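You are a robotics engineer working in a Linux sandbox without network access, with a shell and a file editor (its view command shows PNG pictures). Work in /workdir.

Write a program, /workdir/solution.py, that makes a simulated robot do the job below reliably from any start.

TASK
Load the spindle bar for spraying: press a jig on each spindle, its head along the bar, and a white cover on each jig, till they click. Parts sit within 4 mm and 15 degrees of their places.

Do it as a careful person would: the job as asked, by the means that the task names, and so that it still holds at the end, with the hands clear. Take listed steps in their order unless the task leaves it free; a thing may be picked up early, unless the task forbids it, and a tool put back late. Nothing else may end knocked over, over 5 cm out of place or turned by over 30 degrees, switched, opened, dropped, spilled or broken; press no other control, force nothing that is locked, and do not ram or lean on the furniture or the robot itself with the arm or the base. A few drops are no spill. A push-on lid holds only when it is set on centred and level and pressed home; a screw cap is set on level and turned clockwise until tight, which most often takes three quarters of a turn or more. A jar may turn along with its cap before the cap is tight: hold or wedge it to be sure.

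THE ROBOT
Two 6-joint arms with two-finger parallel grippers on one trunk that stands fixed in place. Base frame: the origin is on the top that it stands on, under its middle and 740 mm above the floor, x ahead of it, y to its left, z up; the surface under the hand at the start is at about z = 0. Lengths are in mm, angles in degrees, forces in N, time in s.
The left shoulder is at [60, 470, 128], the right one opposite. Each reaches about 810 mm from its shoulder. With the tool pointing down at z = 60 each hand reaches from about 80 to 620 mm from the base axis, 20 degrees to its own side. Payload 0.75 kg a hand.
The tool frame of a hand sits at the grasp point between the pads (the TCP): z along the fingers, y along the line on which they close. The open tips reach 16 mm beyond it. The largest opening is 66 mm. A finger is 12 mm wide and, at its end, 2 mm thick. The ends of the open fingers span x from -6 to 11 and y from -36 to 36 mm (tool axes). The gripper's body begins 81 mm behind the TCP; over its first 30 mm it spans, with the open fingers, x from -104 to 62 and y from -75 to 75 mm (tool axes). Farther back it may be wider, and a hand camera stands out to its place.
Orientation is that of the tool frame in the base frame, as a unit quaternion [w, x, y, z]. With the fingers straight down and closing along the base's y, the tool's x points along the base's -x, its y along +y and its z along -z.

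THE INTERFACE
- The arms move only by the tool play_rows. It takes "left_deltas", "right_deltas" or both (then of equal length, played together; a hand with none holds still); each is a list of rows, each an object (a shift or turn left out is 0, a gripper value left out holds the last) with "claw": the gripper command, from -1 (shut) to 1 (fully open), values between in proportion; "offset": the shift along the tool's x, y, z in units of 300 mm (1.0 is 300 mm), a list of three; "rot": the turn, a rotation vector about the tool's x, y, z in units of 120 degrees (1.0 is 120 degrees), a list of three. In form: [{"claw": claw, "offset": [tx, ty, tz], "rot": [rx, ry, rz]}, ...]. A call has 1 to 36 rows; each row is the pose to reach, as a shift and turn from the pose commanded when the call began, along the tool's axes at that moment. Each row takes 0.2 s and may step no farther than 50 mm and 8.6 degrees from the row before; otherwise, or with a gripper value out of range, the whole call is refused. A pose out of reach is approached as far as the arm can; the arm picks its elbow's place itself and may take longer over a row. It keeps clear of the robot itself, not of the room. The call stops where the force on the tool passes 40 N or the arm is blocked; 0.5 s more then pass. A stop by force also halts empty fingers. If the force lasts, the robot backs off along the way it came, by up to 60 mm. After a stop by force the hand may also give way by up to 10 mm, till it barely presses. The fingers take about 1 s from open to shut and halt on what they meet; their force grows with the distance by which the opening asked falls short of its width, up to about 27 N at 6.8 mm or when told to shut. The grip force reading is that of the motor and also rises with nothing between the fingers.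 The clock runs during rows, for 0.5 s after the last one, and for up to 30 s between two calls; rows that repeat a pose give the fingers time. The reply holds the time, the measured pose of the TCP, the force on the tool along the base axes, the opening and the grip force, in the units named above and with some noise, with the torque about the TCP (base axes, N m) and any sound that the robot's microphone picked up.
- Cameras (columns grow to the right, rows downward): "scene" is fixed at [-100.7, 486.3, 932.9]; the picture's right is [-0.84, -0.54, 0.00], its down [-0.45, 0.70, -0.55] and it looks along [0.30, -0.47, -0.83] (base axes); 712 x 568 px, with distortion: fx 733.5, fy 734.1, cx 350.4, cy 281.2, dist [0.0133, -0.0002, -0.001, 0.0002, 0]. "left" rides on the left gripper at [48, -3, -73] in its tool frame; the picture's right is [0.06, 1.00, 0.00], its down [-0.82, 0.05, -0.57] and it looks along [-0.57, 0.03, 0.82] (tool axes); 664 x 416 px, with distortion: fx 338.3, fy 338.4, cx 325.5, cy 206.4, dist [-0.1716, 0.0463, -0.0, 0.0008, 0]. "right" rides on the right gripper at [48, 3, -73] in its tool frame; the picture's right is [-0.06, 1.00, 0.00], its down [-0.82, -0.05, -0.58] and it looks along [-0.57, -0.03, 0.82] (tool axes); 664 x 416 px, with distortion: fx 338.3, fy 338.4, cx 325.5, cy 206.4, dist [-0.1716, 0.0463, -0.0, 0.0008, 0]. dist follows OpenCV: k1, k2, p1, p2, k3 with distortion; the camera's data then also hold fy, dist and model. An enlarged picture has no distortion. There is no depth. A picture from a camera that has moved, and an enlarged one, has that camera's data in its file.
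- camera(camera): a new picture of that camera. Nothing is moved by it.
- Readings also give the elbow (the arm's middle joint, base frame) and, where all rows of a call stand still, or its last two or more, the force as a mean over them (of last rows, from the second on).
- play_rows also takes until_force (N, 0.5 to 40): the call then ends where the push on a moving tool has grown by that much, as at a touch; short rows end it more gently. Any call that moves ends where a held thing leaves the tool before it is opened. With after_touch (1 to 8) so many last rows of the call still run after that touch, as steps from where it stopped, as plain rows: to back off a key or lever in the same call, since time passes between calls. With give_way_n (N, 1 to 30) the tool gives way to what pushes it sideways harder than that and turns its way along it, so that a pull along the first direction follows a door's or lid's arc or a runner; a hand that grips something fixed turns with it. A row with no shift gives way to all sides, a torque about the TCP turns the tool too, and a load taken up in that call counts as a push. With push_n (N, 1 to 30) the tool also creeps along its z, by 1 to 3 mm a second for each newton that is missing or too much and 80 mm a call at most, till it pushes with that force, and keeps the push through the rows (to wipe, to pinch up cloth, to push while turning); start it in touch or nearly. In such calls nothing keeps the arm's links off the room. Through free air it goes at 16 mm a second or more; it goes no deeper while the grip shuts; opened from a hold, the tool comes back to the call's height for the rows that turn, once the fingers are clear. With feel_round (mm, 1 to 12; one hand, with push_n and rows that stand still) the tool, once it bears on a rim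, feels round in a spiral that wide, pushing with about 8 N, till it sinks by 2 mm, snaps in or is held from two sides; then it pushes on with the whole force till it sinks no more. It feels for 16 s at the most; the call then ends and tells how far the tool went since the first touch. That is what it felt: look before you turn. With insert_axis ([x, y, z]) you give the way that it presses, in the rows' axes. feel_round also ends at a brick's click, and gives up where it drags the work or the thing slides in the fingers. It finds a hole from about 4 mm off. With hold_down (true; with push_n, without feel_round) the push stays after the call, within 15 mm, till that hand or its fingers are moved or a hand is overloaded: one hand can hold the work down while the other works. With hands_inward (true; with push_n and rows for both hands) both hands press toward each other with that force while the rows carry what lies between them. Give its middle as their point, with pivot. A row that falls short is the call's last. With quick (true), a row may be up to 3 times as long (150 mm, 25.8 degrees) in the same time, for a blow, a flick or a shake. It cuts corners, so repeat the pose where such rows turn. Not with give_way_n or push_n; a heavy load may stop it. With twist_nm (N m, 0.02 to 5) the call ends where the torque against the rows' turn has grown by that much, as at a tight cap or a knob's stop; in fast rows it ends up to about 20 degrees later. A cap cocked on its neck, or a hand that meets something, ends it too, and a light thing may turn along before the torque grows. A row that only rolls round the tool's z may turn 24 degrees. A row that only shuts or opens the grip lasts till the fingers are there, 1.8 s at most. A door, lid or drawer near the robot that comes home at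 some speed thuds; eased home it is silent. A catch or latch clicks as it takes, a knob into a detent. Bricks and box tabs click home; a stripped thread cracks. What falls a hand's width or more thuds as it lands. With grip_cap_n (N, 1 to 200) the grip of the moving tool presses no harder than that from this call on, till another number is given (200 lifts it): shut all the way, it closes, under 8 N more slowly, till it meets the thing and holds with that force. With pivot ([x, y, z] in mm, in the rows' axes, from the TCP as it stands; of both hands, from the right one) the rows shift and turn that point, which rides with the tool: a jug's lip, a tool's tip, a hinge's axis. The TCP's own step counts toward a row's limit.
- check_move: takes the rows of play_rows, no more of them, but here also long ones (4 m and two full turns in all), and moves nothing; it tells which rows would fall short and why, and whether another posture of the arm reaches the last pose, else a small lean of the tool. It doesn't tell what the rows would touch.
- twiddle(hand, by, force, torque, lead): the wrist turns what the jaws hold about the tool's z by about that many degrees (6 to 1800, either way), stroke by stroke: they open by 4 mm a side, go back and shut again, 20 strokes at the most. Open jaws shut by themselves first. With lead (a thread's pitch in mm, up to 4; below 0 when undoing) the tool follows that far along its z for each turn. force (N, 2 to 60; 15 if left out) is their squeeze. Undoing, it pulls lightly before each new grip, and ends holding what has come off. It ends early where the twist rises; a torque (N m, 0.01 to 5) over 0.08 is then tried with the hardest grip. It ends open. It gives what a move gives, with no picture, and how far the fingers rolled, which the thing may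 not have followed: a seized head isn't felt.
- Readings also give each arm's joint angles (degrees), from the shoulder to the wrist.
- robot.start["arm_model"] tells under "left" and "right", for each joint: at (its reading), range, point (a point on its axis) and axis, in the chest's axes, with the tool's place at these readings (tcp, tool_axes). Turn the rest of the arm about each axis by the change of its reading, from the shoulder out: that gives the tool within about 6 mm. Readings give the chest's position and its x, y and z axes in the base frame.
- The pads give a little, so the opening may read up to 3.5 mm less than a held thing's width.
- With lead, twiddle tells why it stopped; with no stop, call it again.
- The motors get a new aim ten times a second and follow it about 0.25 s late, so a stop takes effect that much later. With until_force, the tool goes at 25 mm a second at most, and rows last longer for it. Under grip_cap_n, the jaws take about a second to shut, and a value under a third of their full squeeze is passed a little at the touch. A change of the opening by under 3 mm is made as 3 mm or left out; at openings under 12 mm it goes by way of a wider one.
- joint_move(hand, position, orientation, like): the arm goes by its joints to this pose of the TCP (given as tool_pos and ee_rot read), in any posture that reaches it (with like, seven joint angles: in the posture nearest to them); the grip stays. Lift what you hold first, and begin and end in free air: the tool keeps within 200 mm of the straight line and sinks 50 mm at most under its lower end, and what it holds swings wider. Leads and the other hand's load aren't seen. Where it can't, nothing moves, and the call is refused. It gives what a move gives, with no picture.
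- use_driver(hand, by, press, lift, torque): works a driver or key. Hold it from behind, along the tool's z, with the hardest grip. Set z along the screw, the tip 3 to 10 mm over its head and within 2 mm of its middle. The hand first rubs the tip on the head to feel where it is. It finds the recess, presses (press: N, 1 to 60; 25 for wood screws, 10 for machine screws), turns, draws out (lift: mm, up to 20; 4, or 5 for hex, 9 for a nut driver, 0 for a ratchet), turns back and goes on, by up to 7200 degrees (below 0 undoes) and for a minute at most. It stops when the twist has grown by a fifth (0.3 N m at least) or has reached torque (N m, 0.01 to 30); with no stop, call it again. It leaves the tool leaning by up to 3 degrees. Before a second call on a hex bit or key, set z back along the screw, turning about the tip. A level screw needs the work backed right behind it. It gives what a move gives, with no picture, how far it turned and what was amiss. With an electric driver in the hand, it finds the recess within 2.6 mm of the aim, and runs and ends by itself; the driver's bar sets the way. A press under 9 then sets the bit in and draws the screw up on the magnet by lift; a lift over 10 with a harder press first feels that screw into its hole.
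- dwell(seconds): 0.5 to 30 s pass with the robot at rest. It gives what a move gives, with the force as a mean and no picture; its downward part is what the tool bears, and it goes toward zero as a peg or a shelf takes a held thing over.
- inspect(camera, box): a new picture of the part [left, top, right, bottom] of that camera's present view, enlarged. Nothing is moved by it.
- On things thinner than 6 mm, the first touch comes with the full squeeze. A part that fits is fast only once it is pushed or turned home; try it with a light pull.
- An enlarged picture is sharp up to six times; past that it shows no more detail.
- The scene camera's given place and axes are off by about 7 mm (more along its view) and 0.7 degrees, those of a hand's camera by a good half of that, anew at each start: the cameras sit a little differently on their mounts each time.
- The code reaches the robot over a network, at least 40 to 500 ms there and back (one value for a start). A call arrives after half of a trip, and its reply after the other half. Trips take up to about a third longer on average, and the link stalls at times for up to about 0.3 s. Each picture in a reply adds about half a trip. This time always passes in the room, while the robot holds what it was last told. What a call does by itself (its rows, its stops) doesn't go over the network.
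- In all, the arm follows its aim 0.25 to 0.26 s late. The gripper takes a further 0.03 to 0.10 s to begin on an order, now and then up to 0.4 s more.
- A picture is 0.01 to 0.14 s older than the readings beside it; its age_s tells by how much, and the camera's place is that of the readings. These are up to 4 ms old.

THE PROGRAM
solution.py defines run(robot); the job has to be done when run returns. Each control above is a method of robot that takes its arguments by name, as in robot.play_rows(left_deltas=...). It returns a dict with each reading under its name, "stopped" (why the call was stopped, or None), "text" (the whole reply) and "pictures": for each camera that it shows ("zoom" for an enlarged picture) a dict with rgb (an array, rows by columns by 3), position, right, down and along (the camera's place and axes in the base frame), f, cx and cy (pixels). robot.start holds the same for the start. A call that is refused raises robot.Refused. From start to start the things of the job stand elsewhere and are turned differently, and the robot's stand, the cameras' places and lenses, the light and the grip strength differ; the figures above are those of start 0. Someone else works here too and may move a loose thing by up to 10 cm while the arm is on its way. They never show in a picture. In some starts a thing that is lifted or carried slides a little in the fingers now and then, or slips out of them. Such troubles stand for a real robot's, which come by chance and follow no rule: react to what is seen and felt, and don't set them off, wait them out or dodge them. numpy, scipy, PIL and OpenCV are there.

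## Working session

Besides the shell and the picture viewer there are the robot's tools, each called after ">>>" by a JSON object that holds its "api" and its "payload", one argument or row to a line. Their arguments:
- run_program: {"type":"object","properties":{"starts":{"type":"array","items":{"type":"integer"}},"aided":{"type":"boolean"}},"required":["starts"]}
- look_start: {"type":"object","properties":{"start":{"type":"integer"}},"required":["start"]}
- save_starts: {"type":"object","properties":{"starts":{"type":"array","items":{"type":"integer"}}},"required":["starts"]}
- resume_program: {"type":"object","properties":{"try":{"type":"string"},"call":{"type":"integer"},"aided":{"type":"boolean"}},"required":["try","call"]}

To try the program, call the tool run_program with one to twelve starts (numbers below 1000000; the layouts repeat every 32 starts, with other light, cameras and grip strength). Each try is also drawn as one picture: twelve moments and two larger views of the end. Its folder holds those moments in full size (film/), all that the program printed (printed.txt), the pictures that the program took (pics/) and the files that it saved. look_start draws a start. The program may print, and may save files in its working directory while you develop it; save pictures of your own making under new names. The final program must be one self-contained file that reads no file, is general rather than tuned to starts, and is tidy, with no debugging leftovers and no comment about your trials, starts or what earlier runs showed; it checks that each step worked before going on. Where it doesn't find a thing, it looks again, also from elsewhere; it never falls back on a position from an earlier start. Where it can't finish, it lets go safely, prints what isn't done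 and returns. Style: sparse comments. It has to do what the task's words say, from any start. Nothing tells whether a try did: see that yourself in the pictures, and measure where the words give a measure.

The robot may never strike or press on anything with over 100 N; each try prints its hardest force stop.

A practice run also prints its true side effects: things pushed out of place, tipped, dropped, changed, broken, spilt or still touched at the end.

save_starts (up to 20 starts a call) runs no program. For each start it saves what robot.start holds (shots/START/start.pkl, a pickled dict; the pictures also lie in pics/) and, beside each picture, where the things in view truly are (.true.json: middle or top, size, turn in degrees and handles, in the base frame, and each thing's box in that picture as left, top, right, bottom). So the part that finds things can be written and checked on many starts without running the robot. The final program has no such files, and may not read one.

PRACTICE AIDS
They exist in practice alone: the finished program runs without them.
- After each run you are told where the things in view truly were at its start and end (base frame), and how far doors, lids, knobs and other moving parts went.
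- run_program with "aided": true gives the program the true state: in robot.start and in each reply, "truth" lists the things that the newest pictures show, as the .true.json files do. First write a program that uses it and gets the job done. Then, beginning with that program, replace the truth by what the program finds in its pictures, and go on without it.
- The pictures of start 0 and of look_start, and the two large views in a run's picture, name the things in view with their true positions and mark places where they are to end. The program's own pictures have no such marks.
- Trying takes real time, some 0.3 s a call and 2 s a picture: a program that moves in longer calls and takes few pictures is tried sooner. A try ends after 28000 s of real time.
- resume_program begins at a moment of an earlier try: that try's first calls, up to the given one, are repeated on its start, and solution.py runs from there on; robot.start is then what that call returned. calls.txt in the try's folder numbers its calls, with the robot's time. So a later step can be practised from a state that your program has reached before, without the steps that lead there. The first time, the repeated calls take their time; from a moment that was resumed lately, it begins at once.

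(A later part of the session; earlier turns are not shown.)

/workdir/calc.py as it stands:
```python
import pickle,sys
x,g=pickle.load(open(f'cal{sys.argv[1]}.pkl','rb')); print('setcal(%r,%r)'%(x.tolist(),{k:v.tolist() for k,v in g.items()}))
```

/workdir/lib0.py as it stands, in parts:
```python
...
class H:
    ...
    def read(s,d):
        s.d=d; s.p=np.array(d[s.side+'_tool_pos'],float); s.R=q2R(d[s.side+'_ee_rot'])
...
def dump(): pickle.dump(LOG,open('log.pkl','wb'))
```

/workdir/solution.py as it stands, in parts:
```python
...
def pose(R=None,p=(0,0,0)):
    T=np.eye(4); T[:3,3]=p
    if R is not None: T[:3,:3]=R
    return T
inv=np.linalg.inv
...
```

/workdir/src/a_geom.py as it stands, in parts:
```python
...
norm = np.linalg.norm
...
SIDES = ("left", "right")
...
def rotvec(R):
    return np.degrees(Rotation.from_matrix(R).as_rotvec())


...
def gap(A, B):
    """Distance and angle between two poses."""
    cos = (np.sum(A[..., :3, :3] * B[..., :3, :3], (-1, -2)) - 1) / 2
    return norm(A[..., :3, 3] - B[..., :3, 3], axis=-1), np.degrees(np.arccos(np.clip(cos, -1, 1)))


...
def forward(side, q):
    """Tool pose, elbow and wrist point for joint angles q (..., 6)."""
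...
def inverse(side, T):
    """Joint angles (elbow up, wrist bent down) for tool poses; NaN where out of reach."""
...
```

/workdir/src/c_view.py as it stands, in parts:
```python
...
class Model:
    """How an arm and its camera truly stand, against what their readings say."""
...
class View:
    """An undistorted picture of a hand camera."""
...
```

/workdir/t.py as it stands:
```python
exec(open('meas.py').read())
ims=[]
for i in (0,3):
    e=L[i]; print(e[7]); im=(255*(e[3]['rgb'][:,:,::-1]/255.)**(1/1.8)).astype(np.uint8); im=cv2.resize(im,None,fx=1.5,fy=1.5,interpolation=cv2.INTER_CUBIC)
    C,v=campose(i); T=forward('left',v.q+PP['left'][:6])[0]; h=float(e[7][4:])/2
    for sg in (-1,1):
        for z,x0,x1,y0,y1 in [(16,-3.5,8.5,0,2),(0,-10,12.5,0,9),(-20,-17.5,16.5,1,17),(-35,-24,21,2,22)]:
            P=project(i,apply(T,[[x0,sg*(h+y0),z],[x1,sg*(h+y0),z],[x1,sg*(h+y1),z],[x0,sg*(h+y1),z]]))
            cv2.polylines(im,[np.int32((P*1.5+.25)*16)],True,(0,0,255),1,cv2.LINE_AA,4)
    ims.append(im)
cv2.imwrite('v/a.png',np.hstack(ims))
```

```bash
cd /workdir && cat src/b_shapes.py src/c_view.py
```

```text
# ---------------------------------------------------------------- shapes

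GREEN, ORANGE, GREY, DARK, WHITE, CREAM = range(6)


def refine(sheet, step):
    """Subdivides a grid of vertices (m, n, k) until no edge is longer than step."""
    for _ in range(2):
        counts = np.ceil(norm(np.diff(sheet[..., :3], axis=0), axis=-1).max(1) / step).clip(1).astype(int)
        strips = [np.linspace(a, b, n, endpoint=False) for a, b, n in zip(sheet, sheet[1:], counts)]
        sheet = np.concatenate(strips + [sheet[-1:]]).swapaxes(0, 1)
    return sheet


def thin_out(points, cell):
    """Indices of one point per cell."""
    key = np.floor(points / cell).astype(np.int64) @ [1 << 40, 1 << 20, 1]
    return np.unique(key, return_index=True)[1]


def lathe(profile, x=0.0, y=0.0, segments=16):
    a = np.linspace(0, 2 * np.pi, segments + 1)
    return np.array([np.c_[x + r * np.cos(a), y + r * np.sin(a), np.full(len(a), z)] for r, z in profile])


def plate(x, y, z):
    return grid(x, y, [z]).reshape(2, 2, 3)


def box_sides(x, y, z):
    ring = [(x[0], y[0]), (x[1], y[0]), (x[1], y[1]), (x[0], y[1]), (x[0], y[0])]
    return np.array([[(*corner, height) for corner in ring] for height in z], float)


def arch(x, half, top, rise, feet, power=2.4):
    """U-shaped section at x, from the foot at -y over the top to the foot at +y."""
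    a = np.linspace(np.pi, 0, 13)
    y = half * np.sign(np.cos(a)) * np.abs(np.cos(a)) ** (2 / power)
    z = top - rise + rise * np.abs(np.sin(a)) ** (2 / power)
    return np.c_[np.full(15, x), np.r_[-half, y, half], np.r_[feet[0], z, feet[1]]]


class Shape:
    """A body made of sheets: its possible outline edges, surface points and distance field."""

    def __init__(self, outlined, plain=(), step=2.5, field=True):
        edges = [self.edges_of(refine(sheet, step)) for sheet in outlined]
        self.edge_at, self.edge_along, self.side_a, self.side_b = np.concatenate(edges, 1)
        fine = np.vstack([refine(s, step * 0.28).reshape(-1, 3) for s in [*outlined, *plain]])
        self.points = fine[thin_out(fine, step)]
        self.low, self.high = fine.min(0), fine.max(0)
        self.centre = (self.low + self.high) / 2
        self.radius = norm(self.points - self.centre, axis=1).max()
        self.field = None
        if field:
            self.corner = self.low - 16
            empty = np.ones(np.ceil(self.high - self.low + 33).astype(int), bool)
            empty[tuple(np.rint(fine - self.corner).astype(int).T)] = False
            self.field = ndimage.distance_transform_edt(empty).astype(np.float32)

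    @staticmethod
    def edges_of(sheet):
        found = []
        for s in (sheet, sheet.swapaxes(0, 1)):
            at, along = (s[:, 1:] + s[:, :-1]) / 2, np.diff(s, axis=1)
            across = np.diff(at, axis=0)
            if np.allclose(s[0], s[-1]):
                sides = across, -np.roll(across, 1, 0)
                at, along = at[:-1], along[:-1]
            else:
                sides = np.concatenate([across, -across[-1:]]), np.concatenate([across[:1], -across])
            found.append(np.reshape([at, along, *sides], (4, -1, 3)))
        return np.concatenate(found, 1)

    def distance(self, points):
        """Distance from the surface, good up to 16 mm."""
        index = np.rint(points - self.corner).astype(np.int32)
        return self.field[tuple(np.clip(index[..., k], 0, self.field.shape[k] - 1) for k in range(3))]

    def hides(self, points, directions, start=0.0):
        """Whether rays from these points run into the body."""
        steps = np.arange(start, 2 * self.radius, 1.3, dtype=np.float32)[:, None, None]
        return (self.distance(points.astype(np.float32) + steps * directions.astype(np.float32)) < 0.5).any(0)


def jig_shape():
    """Origin at the socket's mouth, z up the stem, x along the head, the long wall at +y."""
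    socket = lathe([(3.8, 0), (6, 0), (6, 36), (6.3, 36.6), (6.3, 39.6), (3.5, 41.6)])
    neck = np.array([box_sides((-w, w), y, [z])[0] for z, w, y in
                     [(41, 5, (-2.6, 3.2)), (55, 5.3, (2.7, 6.8)), (64, 6.3, (5.9, 9.1)), (68, 7.6, (7.2, 9.7))]])
    sections = [(8, 100, 78, 68), (26, 100, 78, 68), (30, 99.6, 79, 69.5), (33, 96.5, 80, 70)]
    heads = [np.array([arch(sign * x, 9.8, top, top - 90, feet) for x, top, *feet in sections]) for sign in (-1, 1)]
    bridge = grid([-8, 8], [9.8], [68, 91]).reshape(2, 2, 3)
    ribs = [grid([x], [-8.5, 8.5], [79, 85]).reshape(2, 2, 3) for x in (-9, 9)]
    return Shape([socket, neck, *heads, bridge], ribs)


def cover_shape():
    """Origin in the middle, x along the cover, z toward its crown."""
    half = [(21, 12.5, 15.5, -12), (25.5, 12.5, 15.5, -15.5), (30, 12.5, 15.5, -15.5),
            (33, 12.2, 14.8, -15), (35, 11.5, 13, -13), (36, 10.7, 10.8, -11)]
    sections = [(-x, *rest) for x, *rest in half[::-1]] + half
    return Shape([np.array([arch(x, w, top, top - 3.5, (foot, foot)) for x, w, top, foot in sections])])


JIG, COVER = jig_shape(), cover_shape()

# The bar, rack and tray have x along their length and the origin on the table.
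PINS = 90.0 * (np.arange(6) - 2.5)
SEAT_HEIGHT, PIN_TOP, BAR_TOP = 33.0, 68.0, 16.0
PIN = [(6.5, 16), (6.5, 19), (5, 19), (5, SEAT_HEIGHT), (3.1, SEAT_HEIGHT), (3.1, 64), (1.5, PIN_TOP)]
BAR = Shape([plate((-275, 275), (-25, 25), BAR_TOP)] + [lathe(PIN, x) for x in PINS],
            [box_sides((-275, 275), (-25, 25), (0, BAR_TOP))], step=3.5, field=False)
HOLES = 44.0 * (np.arange(6) - 2.5)
RACK = Shape([plate((-135, 135), (-20, 20), 30)],
             [box_sides((-135, 135), (-20, 20), (0, 30)), plate((-152, 152), (-20, 20), 5)], step=3.5, field=False)
TRAY = Shape([plate((-88.5, 88.5), (-66.5, 66.5), 15)],
             [box_sides((-88.5, 88.5), (-66.5, 66.5), (0, 15))], step=4, field=False)
LEAFLET = Shape([np.array([[(x, 96, 0), (x, 0, 265)] for x in (-210, 210)], float)],
                [np.array([[(x, -96, 0), (x, 0, 265)] for x in (-210, 210)], float)], step=7, field=False)

# Sections of a finger in tool axes: z, x from and to, y from and to (outward from the pad).
FINGER = np.array([(-73, -21, 21, 5, 26), (-58, -21, 21, 5, 26), (-50, -28, 28, 4.5, 26), (-42, -27, 27, 4, 24.5),
                   (-35, -24, 21.5, 3.4, 22), (-20, -17.5, 16.5, 2.3, 17), (0, -10, 12.5, 1, 9), (16, -3.5, 8.5, 0, 2)])
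FINGER_TIP = np.array([2.5, 0.0, 16.0])
HAND_BOXES = np.array([((-18, -76, -99), (28, 76, -73)), ((18, -14, -96), (64, 14, -69)),
                       ((-108, -23, -139), (-40, 23, -95)), ((-43, -22, -135), (15, 22, -85)),
                       ((-44, -44, -240), (44, 44, -132))], float)


def finger_corners(opening, sign, grow=0.0):
    return np.array([[(x, sign * (opening / 2 + y), z + grow) for x in (x0 - grow, x1 + grow) for y in (y0 - grow, y1 + grow)]
                     for z, x0, x1, y0, y1 in FINGER])


def hand_corners(opening):
    boxes = [grid(*box.T) for box in HAND_BOXES]
    return np.vstack([finger_corners(opening, sign).reshape(-1, 3) for sign in (-1, 1)] + boxes)


def box_distance(outside):
    """Signed distance from the overshoots along three axes."""
    return np.sqrt(sum(np.maximum(d, 0) ** 2 for d in outside)) + np.minimum(np.maximum.reduce(outside), 0)


def finger_distance(points, opening):
    x, y, z = points[..., 0], np.abs(points[..., 1]) - opening / 2, points[..., 2]
    x0, x1, y0, y1 = (np.interp(z, FINGER[:, 0], FINGER[:, k]) for k in range(1, 5))
    return box_distance([0.93 * np.maximum(x0 - x, x - x1), np.maximum(y0 - y, 0.93 * (y - y1)), np.maximum(z - 16, -73 - z)])


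def body_distance(points):
    return np.minimum.reduce([box_distance([np.maximum(low[k] - points[..., k], points[..., k] - high[k]) for k in range(3)])
                              for low, high in HAND_BOXES])


# ---------------------------------------------------------------- pictures and calibration

CANVAS = (800, 480)


def camera_pose(picture):
    axes = np.c_[picture["right"], picture["down"], picture["along"]]
    return pose(Rotation.from_matrix(axes).as_matrix(), picture["position"])


class Model:
    """How an arm and its camera truly stand, against what their readings say."""

    # Spread of the errors: six joints, camera turn, camera shift, base tilt, base shift, lens.
    SPREAD = np.array([0.6] * 3 + [3.0] * 3 + [0.3] * 3 + [3.0] * 3 + [0.2] * 2 + [2.0] * 3 + [0.4, 0.7, 0.7])

    def __init__(self, side, start):
        self.side = side
        picture = start["pictures"][side]
        signs = [-1, 1, 1, -1, 1, -1] if side == "left" else 1
        q = np.array(start["arm_model"][side]["at"])[[0, 1, 3, 4, 5, 6]] * signs
        self.given_mount = inv(forward(side, q)[0]) @ camera_pose(picture)
        self.given_f = picture["f"]
        K = np.array([[picture["f"], 0, picture["cx"]], [0, picture.get("fy", picture["f"]), picture["cy"]], [0, 0, 1]])
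        straight = np.array([[picture["f"], 0, CANVAS[0] / 2], [0, picture["f"], CANVAS[1] / 2], [0, 0, 1]])
        self.maps = cv2.initUndistortRectifyMap(K, np.array(picture.get("dist", np.zeros(5))), None, straight, CANVAS, cv2.CV_32FC1)
        height, width = picture["rgb"].shape[:2]
        self.frame = (self.maps[0] > 2) & (self.maps[0] < width - 3) & (self.maps[1] > 2) & (self.maps[1] < height - 3)
        self.level = np.eye(4)
        self.set_errors(np.zeros(len(self.SPREAD)))

    def set_errors(self, e):
        self.errors, self.offsets = e, e[:6]
        self.mount = pose(rot(e[6:9]), e[9:12]) @ self.given_mount
        foot = SHOULDER[self.side] * [1, 1, 0]
        self.base = self.level @ pose(rot([e[12], e[13], 0]), foot + e[14:17]) @ shift(-foot)
        self.f = self.given_f * (1 + e[17] / 100)
        self.centre = np.array(CANVAS) / 2 + e[18:20]

    def tool(self, q):
        return self.base @ forward(self.side, q + self.offsets)[0]

    def solve(self, T):
        return inverse(self.side, inv(self.base) @ T) - self.offsets


class View:
    """An undistorted picture of a hand camera."""

    def __init__(self, picture, model, opening):
        self.model, self.opening = model, opening
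        self.q = inverse(model.side, camera_pose(picture) @ inv(model.given_mount))
        self.rgb = cv2.remap(picture["rgb"], *model.maps, cv2.INTER_CUBIC, borderMode=cv2.BORDER_REPLICATE)
        self.colours = None
        self.locate()

    def locate(self):
        self.tool = self.model.tool(self.q)
        self.pose = self.tool @ self.model.mount
        self.eye, self.from_base = self.pose[:3, 3], inv(self.pose)
        free = self.model.frame.astype(np.uint8)
        for sign in (-1, 1):
            sections = finger_corners(self.opening, sign, 0.7)[2:]
            for pair in zip(sections, sections[1:]):
                outline = self.project(apply(self.tool, np.vstack(pair)))
                cv2.fillConvexPoly(free, cv2.convexHull(np.int32(np.rint(outline))), 0)
        self.free = cv2.erode(free, np.ones((3, 3), np.uint8))

    def project(self, points):
        local = apply(self.from_base, points)
        return self.model.centre + self.model.f * local[..., :2] / np.maximum(local[..., 2:], 5)

    def shows(self, pixels):
        return sample(self.free, pixels, cv2.INTER_NEAREST) > 0


def sample(image, pixels, mode=cv2.INTER_LINEAR):
    """Image values at pixel positions (..., 2); zero outside."""
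    flat = np.reshape(pixels, (-1, 2)).astype(np.float32)
    padded = np.zeros((len(flat) // 256 + 1, 256, 2), np.float32)
    padded.reshape(-1, 2)[:len(flat)] = flat
    values = cv2.remap(image, padded, None, mode)
    return values.reshape(-1, *image.shape[2:])[:len(flat)].reshape(np.shape(pixels)[:-1] + image.shape[2:])


def features(view):
    gray = cv2.cvtColor(view.rgb, cv2.COLOR_RGB2GRAY)
    mask = view.free & (cv2.blur(view.rgb.max(2), (5, 5)) > 50)
    keys, desc = cv2.SIFT_create(900, contrastThreshold=0.02).detectAndCompute(gray, mask)
    if len(keys) < 12:
        return np.zeros((0, 2)), None
    return np.array([k.pt for k in keys]) - 0.25, np.sqrt(desc / desc.sum(1, keepdims=True))


def match_views(views):
    """Rows of: view, other view, pixel, other pixel."""
    rows = [np.zeros((0, 6))]
    found = [(k, *features(view)) for k, view in enumerate(views)]
    for (i, at_i, desc_i), (j, at_j, desc_j) in itertools.combinations([f for f in found if len(f[1])], 2):
        likeness = desc_i @ desc_j.T
        best = likeness.argmax(1)
        second, first = np.partition(likeness, -2, axis=1)[:, -2:].T
        keep = (1 - first < 0.55 * (1 - second)) & (likeness.argmax(0)[best] == np.arange(len(best)))
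        if keep.sum() < 12:
            continue
        a, b = at_i[keep], at_j[best[keep]]
        rays = [(at - v.model.centre) / v.model.f for at, v in ((a, views[i]), (b, views[j]))]
        inliers = cv2.findEssentialMat(*rays, np.eye(3), cv2.USAC_DEFAULT, 0.999, 0.004)[1]
        if inliers is not None and inliers.sum() >= 12:
            keep = np.flatnonzero(inliers)
            keep = keep[::1 + len(keep) // 80]
            rows.append(np.c_[np.full(len(keep), i), np.full(len(keep), j), a[keep], b[keep]])
    return np.vstack(rows)


def calibrate(models, views):
    """Fits the arms' errors so that rays to the same features meet. Returns how many do."""
    matches = match_views(views)
    i, j = matches[:, :2].astype(int).T
    q = np.array([v.q for v in views])
    spread = np.tile(Model.SPREAD, len(models))

    def misses(x):
        cameras, lenses = np.zeros((len(views), 4, 4)), np.zeros((len(views), 3))
        for model, errors in zip(models, np.split(x, len(models))):
            model.set_errors(errors.copy())
            own = np.array([v.model is model for v in views])
            cameras[own], lenses[own] = model.tool(q[own]) @ model.mount, (*model.centre, model.f)
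        a, b = (np.einsum("nij,nj->ni", cameras[k, :3, :3], unit(np.c_[at - lenses[k, :2], lenses[k, 2]]))
                for k, at in ((i, matches[:, 2:4]), (j, matches[:, 4:6])))
        baseline = unit(cameras[j, :3, 3] - cameras[i, :3, 3])
        across_a, across_b = np.cross(baseline, a), np.cross(baseline, b)
        return lenses[i, 2] * np.sum(across_a * b, 1) / np.sqrt(np.sum(across_a ** 2 + across_b ** 2, 1) + 1e-9)

    x = np.concatenate([model.errors for model in models])
    for tolerance in (30, 20, 12, 7, 4, 2, 1, 0.7, 0.5, 0.5, 0.5):
        r = misses(x)
        J = np.stack([misses(x + 1e-3 * step) - r for step in np.eye(len(x))], 1) / 1e-3
        weight = (1 + (r / tolerance) ** 2) ** -1.5 / (2 * tolerance) ** 2
        x = x - np.linalg.solve(J.T @ (J * weight[:, None]) + np.diag(spread ** -2), J.T @ (weight * r) + x / spread ** 2)
    agreeing = int(np.sum(np.abs(misses(x)) < 0.7))
    for view in views:
        view.locate()
    return agreeing
```

```bash
cd /workdir && cat dev/load.py dev/drv.py dev/kin.py; cat solution.py | head -100; cat mont.py
```

```text
import pickle,time,sys,glob,json,os
for _f in sorted(glob.glob('/workdir/src/[a-y]_*.py')): exec(compile(open(_f).read(),_f,'exec'))
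np.set_printoptions(precision=2,suppress=True,linewidth=200)
sys.path.insert(0,'/workdir')
from mont import mont
def startof(s): return pickle.load(open(f'/workdir/shots/{s}/start.pkl','rb'))
LOG=[]
MOUNT={'left':pose(rv([-28.03,-26.44,83.6]),[48,-2.8,-73.1]),'right':pose(rv([-26.87,-28.52,90.22]),[47.5,2.8,-73.4])}
def plain(d): return {a:b for a,b in d.items() if a not in('pictures','text')}
class H:
    def __init__(s,robot,side):
        s.r=robot; s.side=side; s.read(robot.start); s.c=s.T.copy(); s.ca=s.a.copy()
    def read(s,d):
        s.d=d; s.T=toolT(s.side,d); s.a=joints(s.side,d)
    def play(s,Ts,claw=None,**k):
        d=None
        while Ts:
            rows=[]; last=s.c
            for T in Ts[:36]:
                D=inv(s.c)@T; r=logR(D[:3,:3])
                if rows and np.linalg.norm(r)>120: break
                rows.append({'offset':[float(x) for x in D[:3,3]/300],'rot':[float(x) for x in r/120]}); last=T
                if claw is not None: rows[-1]['claw']=claw
            Ts=Ts[len(rows):]
            d=s.r.play_rows(**{s.side+'_deltas':rows},**k); s.read(d); s.c=last
            if d['stopped']:
                print('STOP',d['stopped']); s.c=s.T.copy(); Ts=[]
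            s.ca=ik(s.side,s.c,s.a)
        LOG.append(('go',s.side,s.c.copy(),plain(d)))
        return d
    def jpath(s,a,step=40,astep=7):
        n=1
        while True:
            Ts=[fk(s.side,s.ca+(a-s.ca)*t) for t in np.linspace(0,1,n+1)]
            m=max(max(np.linalg.norm(A[:3,3]-B[:3,3])/step,np.linalg.norm(logR(A[:3,:3].T@B[:3,:3]))/astep) for A,B in zip(Ts,Ts[1:]))
            m=max(m,np.abs(a-s.ca).max()/n/12)
            if m<=1: return Ts[1:]
            n=max(n+1,int(n*m))
    def goj(s,a,hold=1,**k):
        Ts=s.jpath(np.array(a,float)); return s.play(Ts+[Ts[-1]]*hold,**k)
    def line(s,T,step=20,astep=6,hold=1,**k):
        dp=T[:3,3]-s.c[:3,3]; dr=logR(s.c[:3,:3].T@T[:3,:3]); n=max(1,int(np.ceil(max(np.linalg.norm(dp)/step,np.linalg.norm(dr)/astep))))
        return s.play([pose(s.c[:3,:3]@rv(dr*t),s.c[:3,3]+dp*t) for t in list(np.arange(1,n+1)/n)+[1]*hold],**k)
    def pic(s,box=None,cam=None,tag=''):
        cam=cam or s.side
        d=s.r.camera(camera=cam) if box is None else s.r.inspect(camera=cam,box=[int(b) for b in box])
        p=list(d['pictures'].values())[0]
        LOG.append(('pic',cam,box,p,s.a.copy(),s.T.copy(),d.get('truth'),tag)); return p
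    def viewT(s,target,dist,az,el,roll=0):
        R=Rz(az)@Ry(el)@np.array([[0,0,1.],[1,0,0],[0,1,0]])@Rz(roll)
        return pose(R,np.array(target)-dist*R[:,2])@inv(MOUNT[s.side])
GP=np.array([[x,y,z,1] for x,y,z in [(0,36,16),(0,-36,16),(62,25,-70),(62,-25,-70),(-104,25,-90),(-104,-25,-90),(-104,25,-120),(-104,-25,-120),(25,75,-81),(-25,75,-81),(25,-75,-81),(-25,-75,-81),(40,40,-200),(-40,40,-200),(40,-40,-200),(-40,-40,-200)]],float)
def free(side,a,zmin=60,xleaf=470):
    P=(GP@fk(side,a).T)[:,:3]
    return P[:,2].min()>zmin and np.all((P[:,0]<xleaf+0.3*P[:,2]-15)|(P[:,2]>300)) and np.hypot(P[:,0],P[:,1]).min()>90 and np.hypot(*(P[:,:2]-SH[side][:2]).T).min()>130
def pathfree(h,a,**k): return all(free(h.side,h.ca+(a-h.ca)*t,**k) for t in np.linspace(0,1,12)[1:])
def dump(): pickle.dump(LOG,open('log.pkl','wb'))
PARK={'left':np.array([5,-25,100,0,100,0.]),'right':np.array([-5,-25,100,0,100,0.])}
def setcal(x,given):
    global OFF
    OFF={s:np.array(p[:6]) for s,p in zip(('left','right'),np.reshape(x,(2,12)))}
    for s,p in zip(('left','right'),np.reshape(x,(2,12))): MOUNT[s]=pose(rv(p[6:9]),p[9:])@np.array(given[s])
def tik(h,T):
    a=ik(h.side,T); return None if a is None else a-OFF[h.side]
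def tcmd(h,T): return fk(h.side,ik(h.side,T,h.a)-OFF[h.side])
def trueT(h): return fk(h.side,ik(h.side,h.T,h.a)+OFF[h.side])
def zoomat(h,X,rad,tag='',cam=None):
    p=h.pic(tag=tag); C=trueT(h)@MOUNT[h.side]; Y=inv(C)@np.r_[X,1]; x=Y[:2]/Y[2]; r2=x@x; x=x*(1-.1716*r2+.0463*r2*r2); u=325.5+338.3*x[0]; v=206.4+338.3*x[1]; r=max(338*rad/Y[2],35)
    return h.pic([max(0,u-r*1.6),max(0,v-r),min(663,u+r*1.6),min(415,v+r)],tag=tag)
def aim(h,X,dist,az,el,roll=0,up=14):
    T=h.viewT(X,dist,az,el,roll)@MOUNT[h.side]@pose(Rx(-up))@inv(MOUNT[h.side]); return tik(h,T)
import numpy as np, pickle, time, cv2
from scipy.spatial.transform import Rotation as Rot
def q2R(q): return Rot.from_quat([q[1],q[2],q[3],q[0]]).as_matrix()
def rv(v): return cv2.Rodrigues(np.radians(np.asarray(v,float)))[0]
def logR(R): return np.degrees(Rot.from_matrix(R).as_rotvec())
def pose(R=None,p=(0,0,0)):
    T=np.eye(4); T[:3,3]=p
    if R is not None: T[:3,:3]=R
    return T
inv=np.linalg.inv
DOWN=np.diag([-1.,1,-1])
SH={'left':np.array([60.,470,128]),'right':np.array([60.,-470,128])}
L1=np.hypot(300,59.55); A1=np.degrees(np.arctan2(59.55,300)); L2=300.; L3=199.744
LIM=np.array([[-175,175],[-104,70],[2,178],[-175,175],[-105,126],[-175,175.]])
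X2T=np.array([[0,0,1.],[0,1,0],[-1,0,0]])
def Rx(a): return rv([a,0,0])
def Ry(a): return rv([0,a,0])
def Rz(a): return rv([0,0,a])
def chain(side,a):
    R1=Rz(a[0]); e=SH[side]+R1@Ry(a[1]+A1)@[0,0,L1]; R3=R1@Ry(a[1]+a[2]-90); w=e+R3[:,0]*L2
    R4=R3@Rx(a[3]); R5=R4@Ry(a[4]); R6=R5@Rx(a[5])
    T=pose(R6@X2T,w+R6[:,0]*L3)
    ax=np.array([[0,0,1.],R1[:,1],R1[:,1],R3[:,0],R4[:,1],R5[:,0]]); pt=np.array([SH[side],SH[side],e,w,w,w])
    return T,ax,pt
def fk(side,a): return chain(side,a)[0]
def ik(side,T,near=None):
    w=T[:3,3]-T[:3,2]*L3-SH[side]; a1=np.degrees(np.arctan2(w[1],w[0])); r=np.hypot(w[0],w[1]); d=np.linalg.norm(w)
    if d>L1+L2-.5 or d<60: return None
    b=np.degrees(np.arccos((L1**2+d*d-L2**2)/(2*L1*d))); g=np.degrees(np.arccos((L1**2+L2**2-d*d)/(2*L1*L2)))
    a2=np.degrees(np.arctan2(r,w[2]))-b-A1; a3=180-g+A1
    M=(Rz(a1)@Ry(a2+a3-90)).T@T[:3,:3]@X2T.T
    a5=np.degrees(np.arccos(np.clip(M[0,0],-1,1))); a4=np.degrees(np.arctan2(M[1,0],-M[2,0])); a6=np.degrees(np.arctan2(M[0,1],M[0,2]))
    s=np.array([a1,a2,a3,a4,a5,a6])
    if near is not None:
        s2=np.array([a1,a2,a3,(a4+360)%360-180,-a5,(a6+360)%360-180])
        if np.abs(s2-near).sum()<np.abs(s-near).sum(): s=s2
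    return s
def ok(a,m=3): return a is not None and np.all(a>LIM[:,0]+m) and np.all(a<LIM[:,1]-m)
def joints(side,d):
    q=np.array(d[side+'_joint angles'])[[0,1,3,4,5,6]]
    return q*([-1,1,1,-1,1,-1] if side=='left' else 1)
def toolT(side,d): return pose(q2R(d[side+'_ee_rot']),d[side+'_tool_pos'])
def camT(p): return pose(np.c_[p['right'],p['down'],p['along']],p['position'])
import numpy as np, pickle, time, cv2
from scipy.spatial.transform import Rotation as Rot
def q2R(q): return Rot.from_quat([q[1],q[2],q[3],q[0]]).as_matrix()
def rv(v): return cv2.Rodrigues(np.radians(np.asarray(v,float)))[0]
def logR(R): return np.degrees(Rot.from_matrix(R).as_rotvec())
def pose(R=None,p=(0,0,0)):
    T=np.eye(4); T[:3,3]=p
    if R is not None: T[:3,:3]=R
    return T
inv=np.linalg.inv
DOWN=np.diag([-1.,1,-1])
SH={'left':np.array([60.,470,128]),'right':np.array([60.,-470,128])}
L1=np.hypot(300,59.55); A1=np.degrees(np.arctan2(59.55,300)); L2=300.; L3=199.744
LIM=np.array([[-175,175],[-104,70],[2,178],[-175,175],[-105,126],[-175,175.]])
X2T=np.array([[0,0,1.],[0,1,0],[-1,0,0]])
def Rx(a): return rv([a,0,0])
def Ry(a): return rv([0,a,0])
def Rz(a): return rv([0,0,a])
def chain(side,a):
    R1=Rz(a[0]); e=SH[side]+R1@Ry(a[1]+A1)@[0,0,L1]; R3=R1@Ry(a[1]+a[2]-90); w=e+R3[:,0]*L2
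    R4=R3@Rx(a[3]); R5=R4@Ry(a[4]); R6=R5@Rx(a[5])
    T=pose(R6@X2T,w+R6[:,0]*L3)
    ax=np.array([[0,0,1.],R1[:,1],R1[:,1],R3[:,0],R4[:,1],R5[:,0]]); pt=np.array([SH[side],SH[side],e,w,w,w])
    return T,ax,pt
def fk(side,a): return chain(side,a)[0]
def ik(side,T,near=None):
    w=T[:3,3]-T[:3,2]*L3-SH[side]; a1=np.degrees(np.arctan2(w[1],w[0])); r=np.hypot(w[0],w[1]); d=np.linalg.norm(w)
    if d>L1+L2-.5 or d<60: return None
    b=np.degrees(np.arccos((L1**2+d*d-L2**2)/(2*L1*d))); g=np.degrees(np.arccos((L1**2+L2**2-d*d)/(2*L1*L2)))
    a2=np.degrees(np.arctan2(r,w[2]))-b-A1; a3=180-g+A1
    M=(Rz(a1)@Ry(a2+a3-90)).T@T[:3,:3]@X2T.T
    a5=np.degrees(np.arccos(np.clip(M[0,0],-1,1))); a4=np.degrees(np.arctan2(M[1,0],-M[2,0])); a6=np.degrees(np.arctan2(M[0,1],M[0,2]))
    s=np.array([a1,a2,a3,a4,a5,a6])
    if near is not None:
        s2=np.array([a1,a2,a3,(a4+360)%360-180,-a5,(a6+360)%360-180])
        if np.abs(s2-near).sum()<np.abs(s-near).sum(): s=s2
    return s
def ok(a,m=3): return a is not None and np.all(a>LIM[:,0]+m) and np.all(a<LIM[:,1]-m)
def joints(side,d):
    q=np.array(d[side+'_joint angles'])[[0,1,3,4,5,6]]
    return q*([-1,1,1,-1,1,-1] if side=='left' else 1)
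def toolT(side,d): return pose(q2R(d[side+'_ee_rot']),d[side+'_tool_pos'])
def camT(p): return pose(np.c_[p['right'],p['down'],p['along']],p['position'])
LOG=[]
MOUNT={'left':pose(rv([-28.03,-26.44,83.6]),[48,-2.8,-73.1]),'right':pose(rv([-26.87,-28.52,90.22]),[47.5,2.8,-73.4])}
def plain(d): return {a:b for a,b in d.items() if a not in('pictures','text')}
class H:
    def __init__(s,robot,side):
        s.r=robot; s.side=side; s.read(robot.start); s.c=s.T.copy(); s.ca=s.a.copy()
    def read(s,d):
        s.d=d; s.T=toolT(s.side,d); s.a=joints(s.side,d)
    def play(s,Ts,claw=None,**k):
        d=None
        while Ts:
            rows=[]; last=s.c
            for T in Ts[:36]:
                D=inv(s.c)@T; r=logR(D[:3,:3])
                if rows and np.linalg.norm(r)>120: break
                rows.append({'offset':[float(x) for x in D[:3,3]/300],'rot':[float(x) for x in r/120]}); last=T
                if claw is not None: rows[-1]['claw']=claw
            Ts=Ts[len(rows):]
            d=s.r.play_rows(**{s.side+'_deltas':rows},**k); s.read(d); s.c=last
            if d['stopped']:
                print('STOP',d['stopped']); s.c=s.T.copy(); Ts=[]
            s.ca=ik(s.side,s.c,s.a)
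        LOG.append(('go',s.side,s.c.copy(),plain(d)))
        return d
    def jpath(s,a,step=40,astep=7):
        n=1
        while True:
            Ts=[fk(s.side,s.ca+(a-s.ca)*t) for t in np.linspace(0,1,n+1)]
            m=max(max(np.linalg.norm(A[:3,3]-B[:3,3])/step,np.linalg.norm(logR(A[:3,:3].T@B[:3,:3]))/astep) for A,B in zip(Ts,Ts[1:]))
            m=max(m,np.abs(a-s.ca).max()/n/12)
            if m<=1: return Ts[1:]
            n=max(n+1,int(n*m))
    def goj(s,a,hold=1,**k):
        Ts=s.jpath(np.array(a,float)); return s.play(Ts+[Ts[-1]]*hold,**k)
    def line(s,T,step=20,astep=6,hold=1,**k):
        dp=T[:3,3]-s.c[:3,3]; dr=logR(s.c[:3,:3].T@T[:3,:3]); n=max(1,int(np.ceil(max(np.linalg.norm(dp)/step,np.linalg.norm(dr)/astep))))
        return s.play([pose(s.c[:3,:3]@rv(dr*t),s.c[:3,3]+dp*t) for t in list(np.arange(1,n+1)/n)+[1]*hold],**k)
    def pic(s,box=None,cam=None,tag=''):
        cam=cam or s.side
        d=s.r.camera(camera=cam) if box is None else s.r.inspect(camera=cam,box=[int(b) for b in box])
        p=list(d['pictures'].values())[0]
        LOG.append(('pic',cam,box,p,s.a.copy(),s.T.copy(),d.get('truth'),tag)); return p
    def viewT(s,target,dist,az,el,roll=0):
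        R=Rz(az)@Ry(el)@np.array([[0,0,1.],[1,0,0],[0,1,0]])@Rz(roll)
        return pose(R,np.array(target)-dist*R[:,2])@inv(MOUNT[s.side])
GP=np.array([[x,y,z,1] for x,y,z in [(0,36,16),(0,-36,16),(62,25,-70),(62,-25,-70),(-104,25,-90),(-104,-25,-90),(-104,25,-120),(-104,-25,-120),(25,75,-81),(-25,75,-81),(25,-75,-81),(-25,-75,-81),(40,40,-200),(-40,40,-200),(40,-40,-200),(-40,-40,-200)]],float)
def free(side,a,zmin=60,xleaf=470):
    P=(GP@fk(side,a).T)[:,:3]
    return P[:,2].min()>zmin and np.all((P[:,0]<xleaf+0.3*P[:,2]-15)|(P[:,2]>300)) and np.hypot(P[:,0],P[:,1]).min()>90 and np.hypot(*(P[:,:2]-SH[side][:2]).T).min()>130
def pathfree(h,a,**k): return all(free(h.side,h.ca+(a-h.ca)*t,**k) for t in np.linspace(0,1,12)[1:])
def dump(): pickle.dump(LOG,open('log.pkl','wb'))
PARK={'left':np.array([5,-25,100,0,100,0.]),'right':np.array([-5,-25,100,0,100,0.])}
def setcal(x,given):
    global OFF
    OFF={s:np.array(p[:6]) for s,p in zip(('left','right'),np.reshape(x,(2,12)))}
    for s,p in zip(('left','right'),np.reshape(x,(2,12))): MOUNT[s]=pose(rv(p[6:9]),p[9:])@np.array(given[s])
def tik(h,T):
import sys, cv2, numpy as np
def mont(files, cols, out, scale=1.0, labels=None):
    ims=[cv2.imread(f) if isinstance(f,str) else f for f in files]
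    ims=[cv2.resize(i,None,fx=scale,fy=scale,interpolation=cv2.INTER_AREA if scale<1 else cv2.INTER_CUBIC) for i in ims]
    h=max(i.shape[0] for i in ims); w=max(i.shape[1] for i in ims)
    rows=(len(ims)+cols-1)//cols
    M=np.zeros((rows*h,cols*w,3),np.uint8)
    for k,i in enumerate(ims):
        i=i.copy()
        if labels: cv2.putText(i,str(labels[k]),(5,20),0,0.6,(0,255,255),2)
        M[k//cols*h:k//cols*h+i.shape[0],k%cols*w:k%cols*w+i.shape[1]]=i
    cv2.imwrite(out,M)
```

View /workdir/start0/pics/000_scene.png

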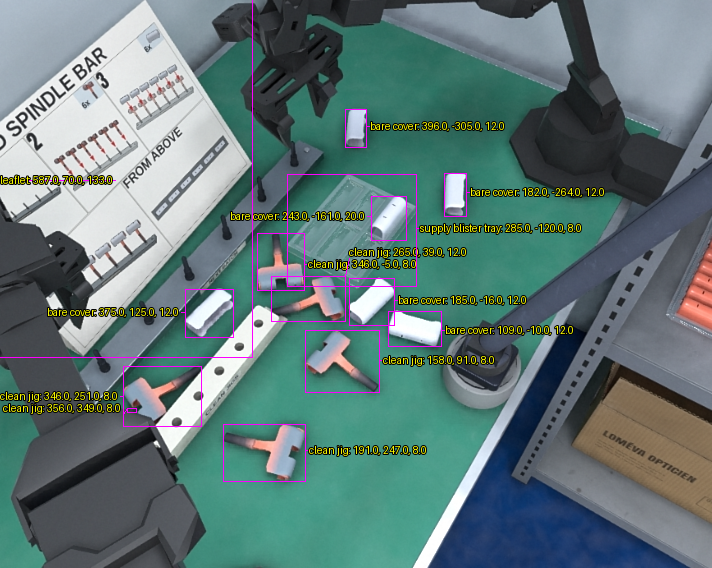

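```bash
cd /workdir && ls runs runs/007_start*/ v; cat runs/007_start*/calls.txt | head -20; sed -n 100,140p solution.py; cat start0/pics/*scene*.true.json | head -c 1500; ls start0/pics shots/0 shots/0/pics
```

```text
runs:
003_start25
004_start0
005_start0
005_start2
006_start2
007_start2

runs/007_start2/:
calls.txt
film
film.png
log.pkl
pics
printed.txt
solution.py

v:
a.png
b.png
c.png
m0.png
m12.png
m18.png
m24.png
m30.png
m6.png
1 3.2 s play_rows
2 7.0 s play_rows
3 8.5 s dwell
4 10.1 s dwell
5 11.6 s dwell
6 13.2 s dwell
7 13.9 s play_rows
8 14.7 s play_rows
9 15.5 s play_rows
10 16.2 s play_rows
11 17.0 s play_rows
12 17.8 s play_rows
13 18.5 s play_rows
14 19.3 s play_rows
15 20.1 s play_rows
16 20.8 s play_rows
17 21.6 s play_rows
18 22.3 s play_rows
19 23.1 s play_rows
20 23.9 s play_rows
def tik(h,T):
    a=ik(h.side,T); return None if a is None else a-OFF[h.side]
def tcmd(h,T): return fk(h.side,ik(h.side,T,h.a)-OFF[h.side])
def trueT(h): return fk(h.side,ik(h.side,h.T,h.a)+OFF[h.side])
def zoomat(h,X,rad,tag='',cam=None):
    p=h.pic(tag=tag); C=trueT(h)@MOUNT[h.side]; Y=inv(C)@np.r_[X,1]; x=Y[:2]/Y[2]; r2=x@x; x=x*(1-.1716*r2+.0463*r2*r2); u=325.5+338.3*x[0]; v=206.4+338.3*x[1]; r=max(338*rad/Y[2],35)
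    return h.pic([max(0,u-r*1.6),max(0,v-r),min(663,u+r*1.6),min(415,v+r)],tag=tag)
def aim(h,X,dist,az,el,roll=0,up=14):
    T=h.viewT(X,dist,az,el,roll)@MOUNT[h.side]@pose(Rx(-up))@inv(MOUNT[h.side]); return tik(h,T)
setcal([0.3702997251547508, -0.1268023165234176, -0.2520566721926714, -2.7273839122494454, 1.3230516356641038, -0.24581445485355016, -0.3925710501721435, -0.42306757875034445, -0.0024531204124135387, 2.9292962298875507, 3.276208959106555, 0.03466481387670124, 0.21480368995302407, 0.32294893341613223, -0.4367537134200293, -2.6542766819787427, 4.5529710397729115, 2.2896638003196843, -0.20004700418969668, -0.11997369461414922, 0.022894900775786823, 2.4743855143201965, 0.881411414861996, 0.3251244508197725],{'left': [[0.060972406723901425, -0.8163941831747301, -0.5742672751400351, 47.62738803040838], [0.9981391009513596, 0.04938776212705493, 0.035765683330435755, -3.059248132503228], [-0.0008371202462690951, -0.5753793415048433, 0.817886246735539, -73.17990444187257], [0.0, 0.0, 0.0, 1.0]], 'right': [[-0.060286855500399535, -0.8164739632403146, -0.5742262292899268, 48.20353295943141], [0.9981807861037536, -0.04976366673797224, -0.03403961994623706, 3.3921433146737456], [-0.0007831393018881428, -0.5752337306030006, 0.8179887174462664, -73.39549275279694], [0.0, 0.0, 0.0, 1.0]]})
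def run(robot):
    np.set_printoptions(precision=1,suppress=True,linewidth=200)
    L=H(robot,'left'); R=H(robot,'right')
    R.goj(PARK['right'])
    T=pose(Ry(-60)@DOWN,[400,150,130]); L.goj(ik('left',T))
    def e(): return L.T[:3,3]-T[:3,3]
    print('arrive',e(),L.ca-L.a)
    for k in range(4): L.read(robot.dwell(seconds=1)); print('dwell',e(),L.ca-L.a,L.d['left_force'])
    for ax in range(3):
        out=[]
        for s in [1,2,3,4,5,6,5,4,3,2,1,0,-1,-2,-3,0]:
            C=T.copy(); C[ax,3]+=s; L.play([C]); out.append(e())
        print('axis',ax); print(np.array(out).T)
    rng=np.random.default_rng(0)
    for gain in (1,.6):
      for k in range(6):
        T=pose(Ry(-60*(k%2))@DOWN,np.array([370,200,150])+rng.uniform(-30,30,3)); L.goj(ik('left',T)); a=ik('left',T); out=[np.linalg.norm(e())]
        for i in range(7):
            L.play([fk('left',L.ca+gain*(a-ik('left',L.T)))]); out.append(np.linalg.norm(e()))
        print('gain',gain,np.array(out),a-L.a,L.ca-a)
    dump()
shots/0:
pics
start.pkl

shots/0/pics:
000_left.json
000_left.png
000_left.true.json
000_right.json
000_right.png
000_right.true.json
000_scene.json
000_scene.png
000_scene.true.json

start0/pics:
000_left.json
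000_left.png
000_right.json
000_right.png
000_scene.json
000_scene.pngcat: 'start0/pics/*scene*.true.json': No such file or directory
```

```bash
cd /workdir && cat > src/e_arm.py <<'EOF'


# ---------------------------------------------------------------- arms

MIRROR = np.array([-1, 1, 1, -1, 1, -1])
PARK = np.array([0.0, -30, 100, 0, 100, 0])


class Blocked(Exception):
    """A move met something."""


class Arm:
    """One arm. Joint angles are as the robot reads them; tool poses are the corrected ones."""

    def __init__(self, robot, side):
        self.robot, self.side = robot, side
        self.model = Model(side, robot.start)
        self.take(robot.start)
        self.command = self.q

    def take(self, reply):
        w, *xyz = reply[self.side + "_ee_rot"]
        self.q = inverse(self.side, pose(Rotation.from_quat([*xyz, w]).as_matrix(), reply[self.side + "_tool_pos"]))
        self.opening = float(reply[self.side + "_opening"])
        self.force = np.array(reply[self.side + "_force"])
        self.reply = reply

    @property
    def tool(self):
        return self.model.tool(self.q)

    def anchor(self):
        """Makes the commanded pose a known one again."""
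        T = forward(self.side, self.q)[0]
        *xyz, w = Rotation.from_matrix(T[:3, :3]).as_quat().tolist()
        self.command = self.q
        self.take(self.robot.joint_move(hand=self.side, position=T[:3, 3].tolist(), orientation=[w, *xyz]))

    def play(self, path, opening=None, **options):
        """Plays joint angles as rows. Returns why it stopped, or None."""
        path = list(path)
        while path:
            back = inv(forward(self.side, self.command)[0])
            rows = []
            for q in path[:36]:
                step = back @ forward(self.side, q)[0]
                turn = rotvec(step[:3, :3])
                if rows and (norm(turn) > 115 or norm(step[:3, 3]) > 290):
                    break
                rows.append({"offset": (step[:3, 3] / 300).tolist(), "rot": (turn / 120).tolist()})
                if opening is not None:
                    rows[-1]["claw"] = float(np.clip(opening / 33 - 1, -1, 1))
            self.take(self.robot.play_rows(**{self.side + "_deltas": rows}, **options))
            if self.reply["stopped"]:
                self.command = self.q
                return self.reply["stopped"]
            self.command, path = path[len(rows) - 1], path[len(rows):]
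        return None

    def steps(self, corners, shift_step=40, turn_step=7.5):
        """Rows along straight joint paths from the commanded angles through the corners."""
        path = [self.command]
        for q in corners:
            fine = np.linspace(path[-1], q, 21)
            poses = forward(self.side, fine)[0]
            moved, turned = gap(poses[1:], poses[:-1])
            count = 20 * max(moved.max() / shift_step, turned.max() / turn_step, np.abs(fine[1] - fine[0]).max() / (1.5 * turn_step))
            path += list(np.linspace(path[-1], q, int(count) + 2)[1:])
        return path[1:]

    def go(self, *corners, opening=None):
        stopped = self.play(self.steps(corners) + [corners[-1]], opening)
        if stopped:
            raise Blocked(stopped)

    def look(self):
        return View(self.robot.camera(camera=self.side)["pictures"][self.side], self.model, self.opening)
EOF
cat > build.py <<'EOF'
import sys,glob
parts=[open(f).read() for f in sorted(glob.glob('/workdir/src/[a-y]_*.py'))]
parts+=[open(f).read() for f in sys.argv[1:]]
open('/workdir/solution.py','w').write(''.join(parts))
print(sum(p.count('\n') for p in parts),'lines')
EOF
mkdir -p exp old && mv calc.py caltest.py errfit.py lib0.py m0.npy m2.npy o1 o2 sfm.py t.py old/ 
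cat > exp/survey.py <<'EOF'

import pickle
SURVEY=np.array([[-12,-28,116,-8,90,56],[-6,-4,90,-2,100,80],[2,10,68,-14,116,144],[4,8,70,-16,106,150],[-8,-24,114,-26,60,146],[-70,-2,104,56,34,120],[-48,20,66,-4,50,112],[-22,0,94,-50,96,0],[-74,34,42,40,90,-96],[-72,-22,106,-20,72,-66],[-72,-30,128,2,72,-58],[-70,-28,124,0,66,-116],[-28,-6,106,-64,60,-76]],float)
def run(robot):
    np.set_printoptions(precision=2,suppress=True,linewidth=200)
    arms=[Arm(robot,s) for s in SIDES]
    log=[]
    for a in arms:
        q=a.q; a.anchor(); print(a.reply['text'],q,a.q); a.go(PARK)
        print(a.reply['text'])
    for a in arms:
        for q in list(SURVEY)+[PARK]:
            q=q*(1 if a.side=='left' else MIRROR)
            a.go(q)
            d=robot.camera(camera=a.side)
            log.append((a.side,d['pictures'][a.side],a.opening,d.get('truth')))
            print(a.side,a.q-q)
    pickle.dump((robot.start,log),open('log.pkl','wb'))
EOF
python build.py exp/survey.py
```

```text
514 lines
```

>>> {"api": "run_program", "payload": {
  "starts": [0],
  "aided": true
}}

```text
start 0: the program ran to its end; ended at 102 s after 67 calls; force stops 0; side effects: none; picture: runs/008_start0/film.png
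truly, at the start (base frame, mm): clean jig middle [356.0, 349.0, 8.0], turned -166.0 degrees; clean jig middle [158.0, 91.0, 8.0], turned 85.0 degrees; clean jig middle [346.0, -5.0, 8.0], turned -139.0 degrees; clean jig middle [191.0, 247.0, 8.0], turned -73.0 degrees; clean jig middle [265.0, 39.0, 12.0], turned -38.0 degrees; clean jig middle [346.0, 251.0, 8.0], turned 162.0 degrees; bare cover middle [109.0, -10.0, 12.0], turned -165.0 degrees; bare cover middle [375.0, 125.0, 12.0], turned 85.0 degrees; bare cover middle [185.0, -16.0, 12.0], turned -99.0 degrees; bare cover middle [396.0, -305.0, 12.0], turned 118.0 degrees; bare cover middle [182.0, -264.0, 12.0], turned 116.0 degrees; bare cover middle [243.0, -161.0, 20.0], turned -90.0 degrees; supply blister tray middle [285.0, -120.0, 8.0], turned -90.0 degrees; leaflet middle [587.0, 70.0, 133.0], turned -87.0 degrees
truly, at the end (base frame, mm): clean jig middle [356.0, 349.0, 8.0], turned -166.0 degrees; clean jig middle [158.0, 91.0, 8.0], turned 85.0 degrees; clean jig middle [346.0, -5.0, 8.0], turned -139.0 degrees; clean jig middle [191.0, 247.0, 8.0], turned -73.0 degrees; clean jig middle [265.0, 39.0, 12.0], turned -38.0 degrees; clean jig middle [346.0, 251.0, 8.0], turned 162.0 degrees; bare cover middle [109.0, -10.0, 12.0], turned -165.0 degrees; bare cover middle [375.0, 125.0, 12.0], turned 85.0 degrees; bare cover middle [185.0, -16.0, 12.0], turned -99.0 degrees; bare cover middle [396.0, -305.0, 12.0], turned 118.0 degrees; bare cover middle [182.0, -264.0, 12.0], turned 116.0 degrees; bare cover middle [243.0, -161.0, 20.0], turned -90.0 degrees
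s: [0.0, -30.1, 0.0, 100.9, 0.1, 99.8, 0.1]
left_elbow: [-39.1, 469.9, 418.0]
right_tool_pos: [342.8, -82.8, 232.2]
right_ee_rot: [-0.007, -0.003, 1.0, -0.008]
right_force: [-0.1, -0.3, 1.3]
right_moment: [0.07, -0.05, 0.0]
right_opening: 66.0
right_finger_force: 0.1
right_joint angles: [53.8, 27.3, 0.0, 50.2, 0.1, 103.6, 53.4]
right_elbow: [173.0, -316.0, 367.0]
chest position: [0.0, -0.0, 128.0]
chest axes: [[1.0, 0.0, 0.0], [0.0, 1.0, 0.0], [0.0, 0.0, 1.0]] [ 53.79  27.    50.16   0.12 103.64  53.47] [ 53.81  27.37  50.14   0.11 103.7   53.49]
clock: 8.4
left_tool_pos: [276.9, 470.0, 318.3]
left_ee_rot: [0.081, -0.001, 0.997, -0.001]
left_force: [1.6, 0.2, 1.4]
left_moment: [-0.03, -0.13, 0.01]
left_opening: 66.0
left_finger_force: 0.0
left_joint angles: [0.0, -30.1, 0.0, 101.0, 0.0, 99.8, 0.1]
left_elbow: [-38.9, 470.1, 417.2]
right_tool_pos: [279.6, -469.2, 318.1]
right_ee_rot: [0.079, 0.001, 0.997, 0.001]
right_force: [3.7, -0.1, 2.9]
right_moment: [-0.03, 0.1, -0.02]
right_opening: 66.0
right_finger_force: 0.0
right_joint angles: [0.2, -29.5, 0.0, 100.7, 0.0, 99.7, 0.3]
right_elbow: [-36.1, -470.0, 417.9]
right joints allow a turn about the tool's z of: [170.0, -170.0]
chest position: [0.0, -0.0, 128.0]
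chest axes: [[1.0, 0.0, 0.0], [0.0, 1.0, 0.0], [0.0, 0.0, 1.0]]
left [-0.04 -0.27  0.13  0.23  0.3  -0.45]
left [-0.24  0.25  0.82 -0.05 -0.41 -0.44]
left [-0.22  0.59  0.39  0.34  0.12 -0.26]
left [-0.13  1.51  0.05  0.43  0.28  0.04]
left [0.68 1.13 0.04 0.02 0.49 0.88]
left [ 0.2   0.05  0.9  -0.56  0.38  0.36]
left [ 0.09  0.11  1.28 -0.14 -0.08  0.35]
left [-0.29  1.55 -0.12  0.46 -0.27 -0.11]
left [-0.33  1.3  -0.91 -0.5   0.81  0.43]
left [ 0.28  1.35 -0.45  0.17  0.64  0.25]
left [-0.23  0.63  0.11 -0.23  0.12 -0.23]
left [ 0.16  0.24  0.69 -0.05  0.37  0.61]
left [0.26 0.6  1.06 0.06 0.17 0.75]
left [-0.05  0.56  1.19 -0.21 -0.35 -0.33]
right [-0.39  0.01  0.07  0.    0.24 -0.16]
right [-0.2  -0.14  1.61  0.01 -0.62 -0.17]
right [ 0.2   0.39  0.62 -0.53 -0.11  0.37]
right [ 0.25  1.8  -0.46 -0.41  0.32  0.37]
right [-0.29  0.81 -0.01 -0.27  0.44 -0.09]
right [ 0.06  0.52  0.99 -0.34  0.32  0.86]
right [ 0.14  0.61  0.75 -0.46 -0.03 -0.17]
right [ 0.44  1.12  0.33 -0.58 -0.59  0.11]
right [-0.11 -0.16  1.52  0.57  0.08 -0.01]
right [-0.11  1.06  0.1  -0.05  0.27 -0.21]
right [-0.54  0.84  0.12  0.31 -0.01 -0.55]
right [-0.13  0.23  0.77 -0.12  0.32 -0.32]
right [ 0.37  0.72  0.15 -0.92  0.32  0.74]
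right [ 0.61  1.02  0.51  0.13 -0.14  0.76]
```

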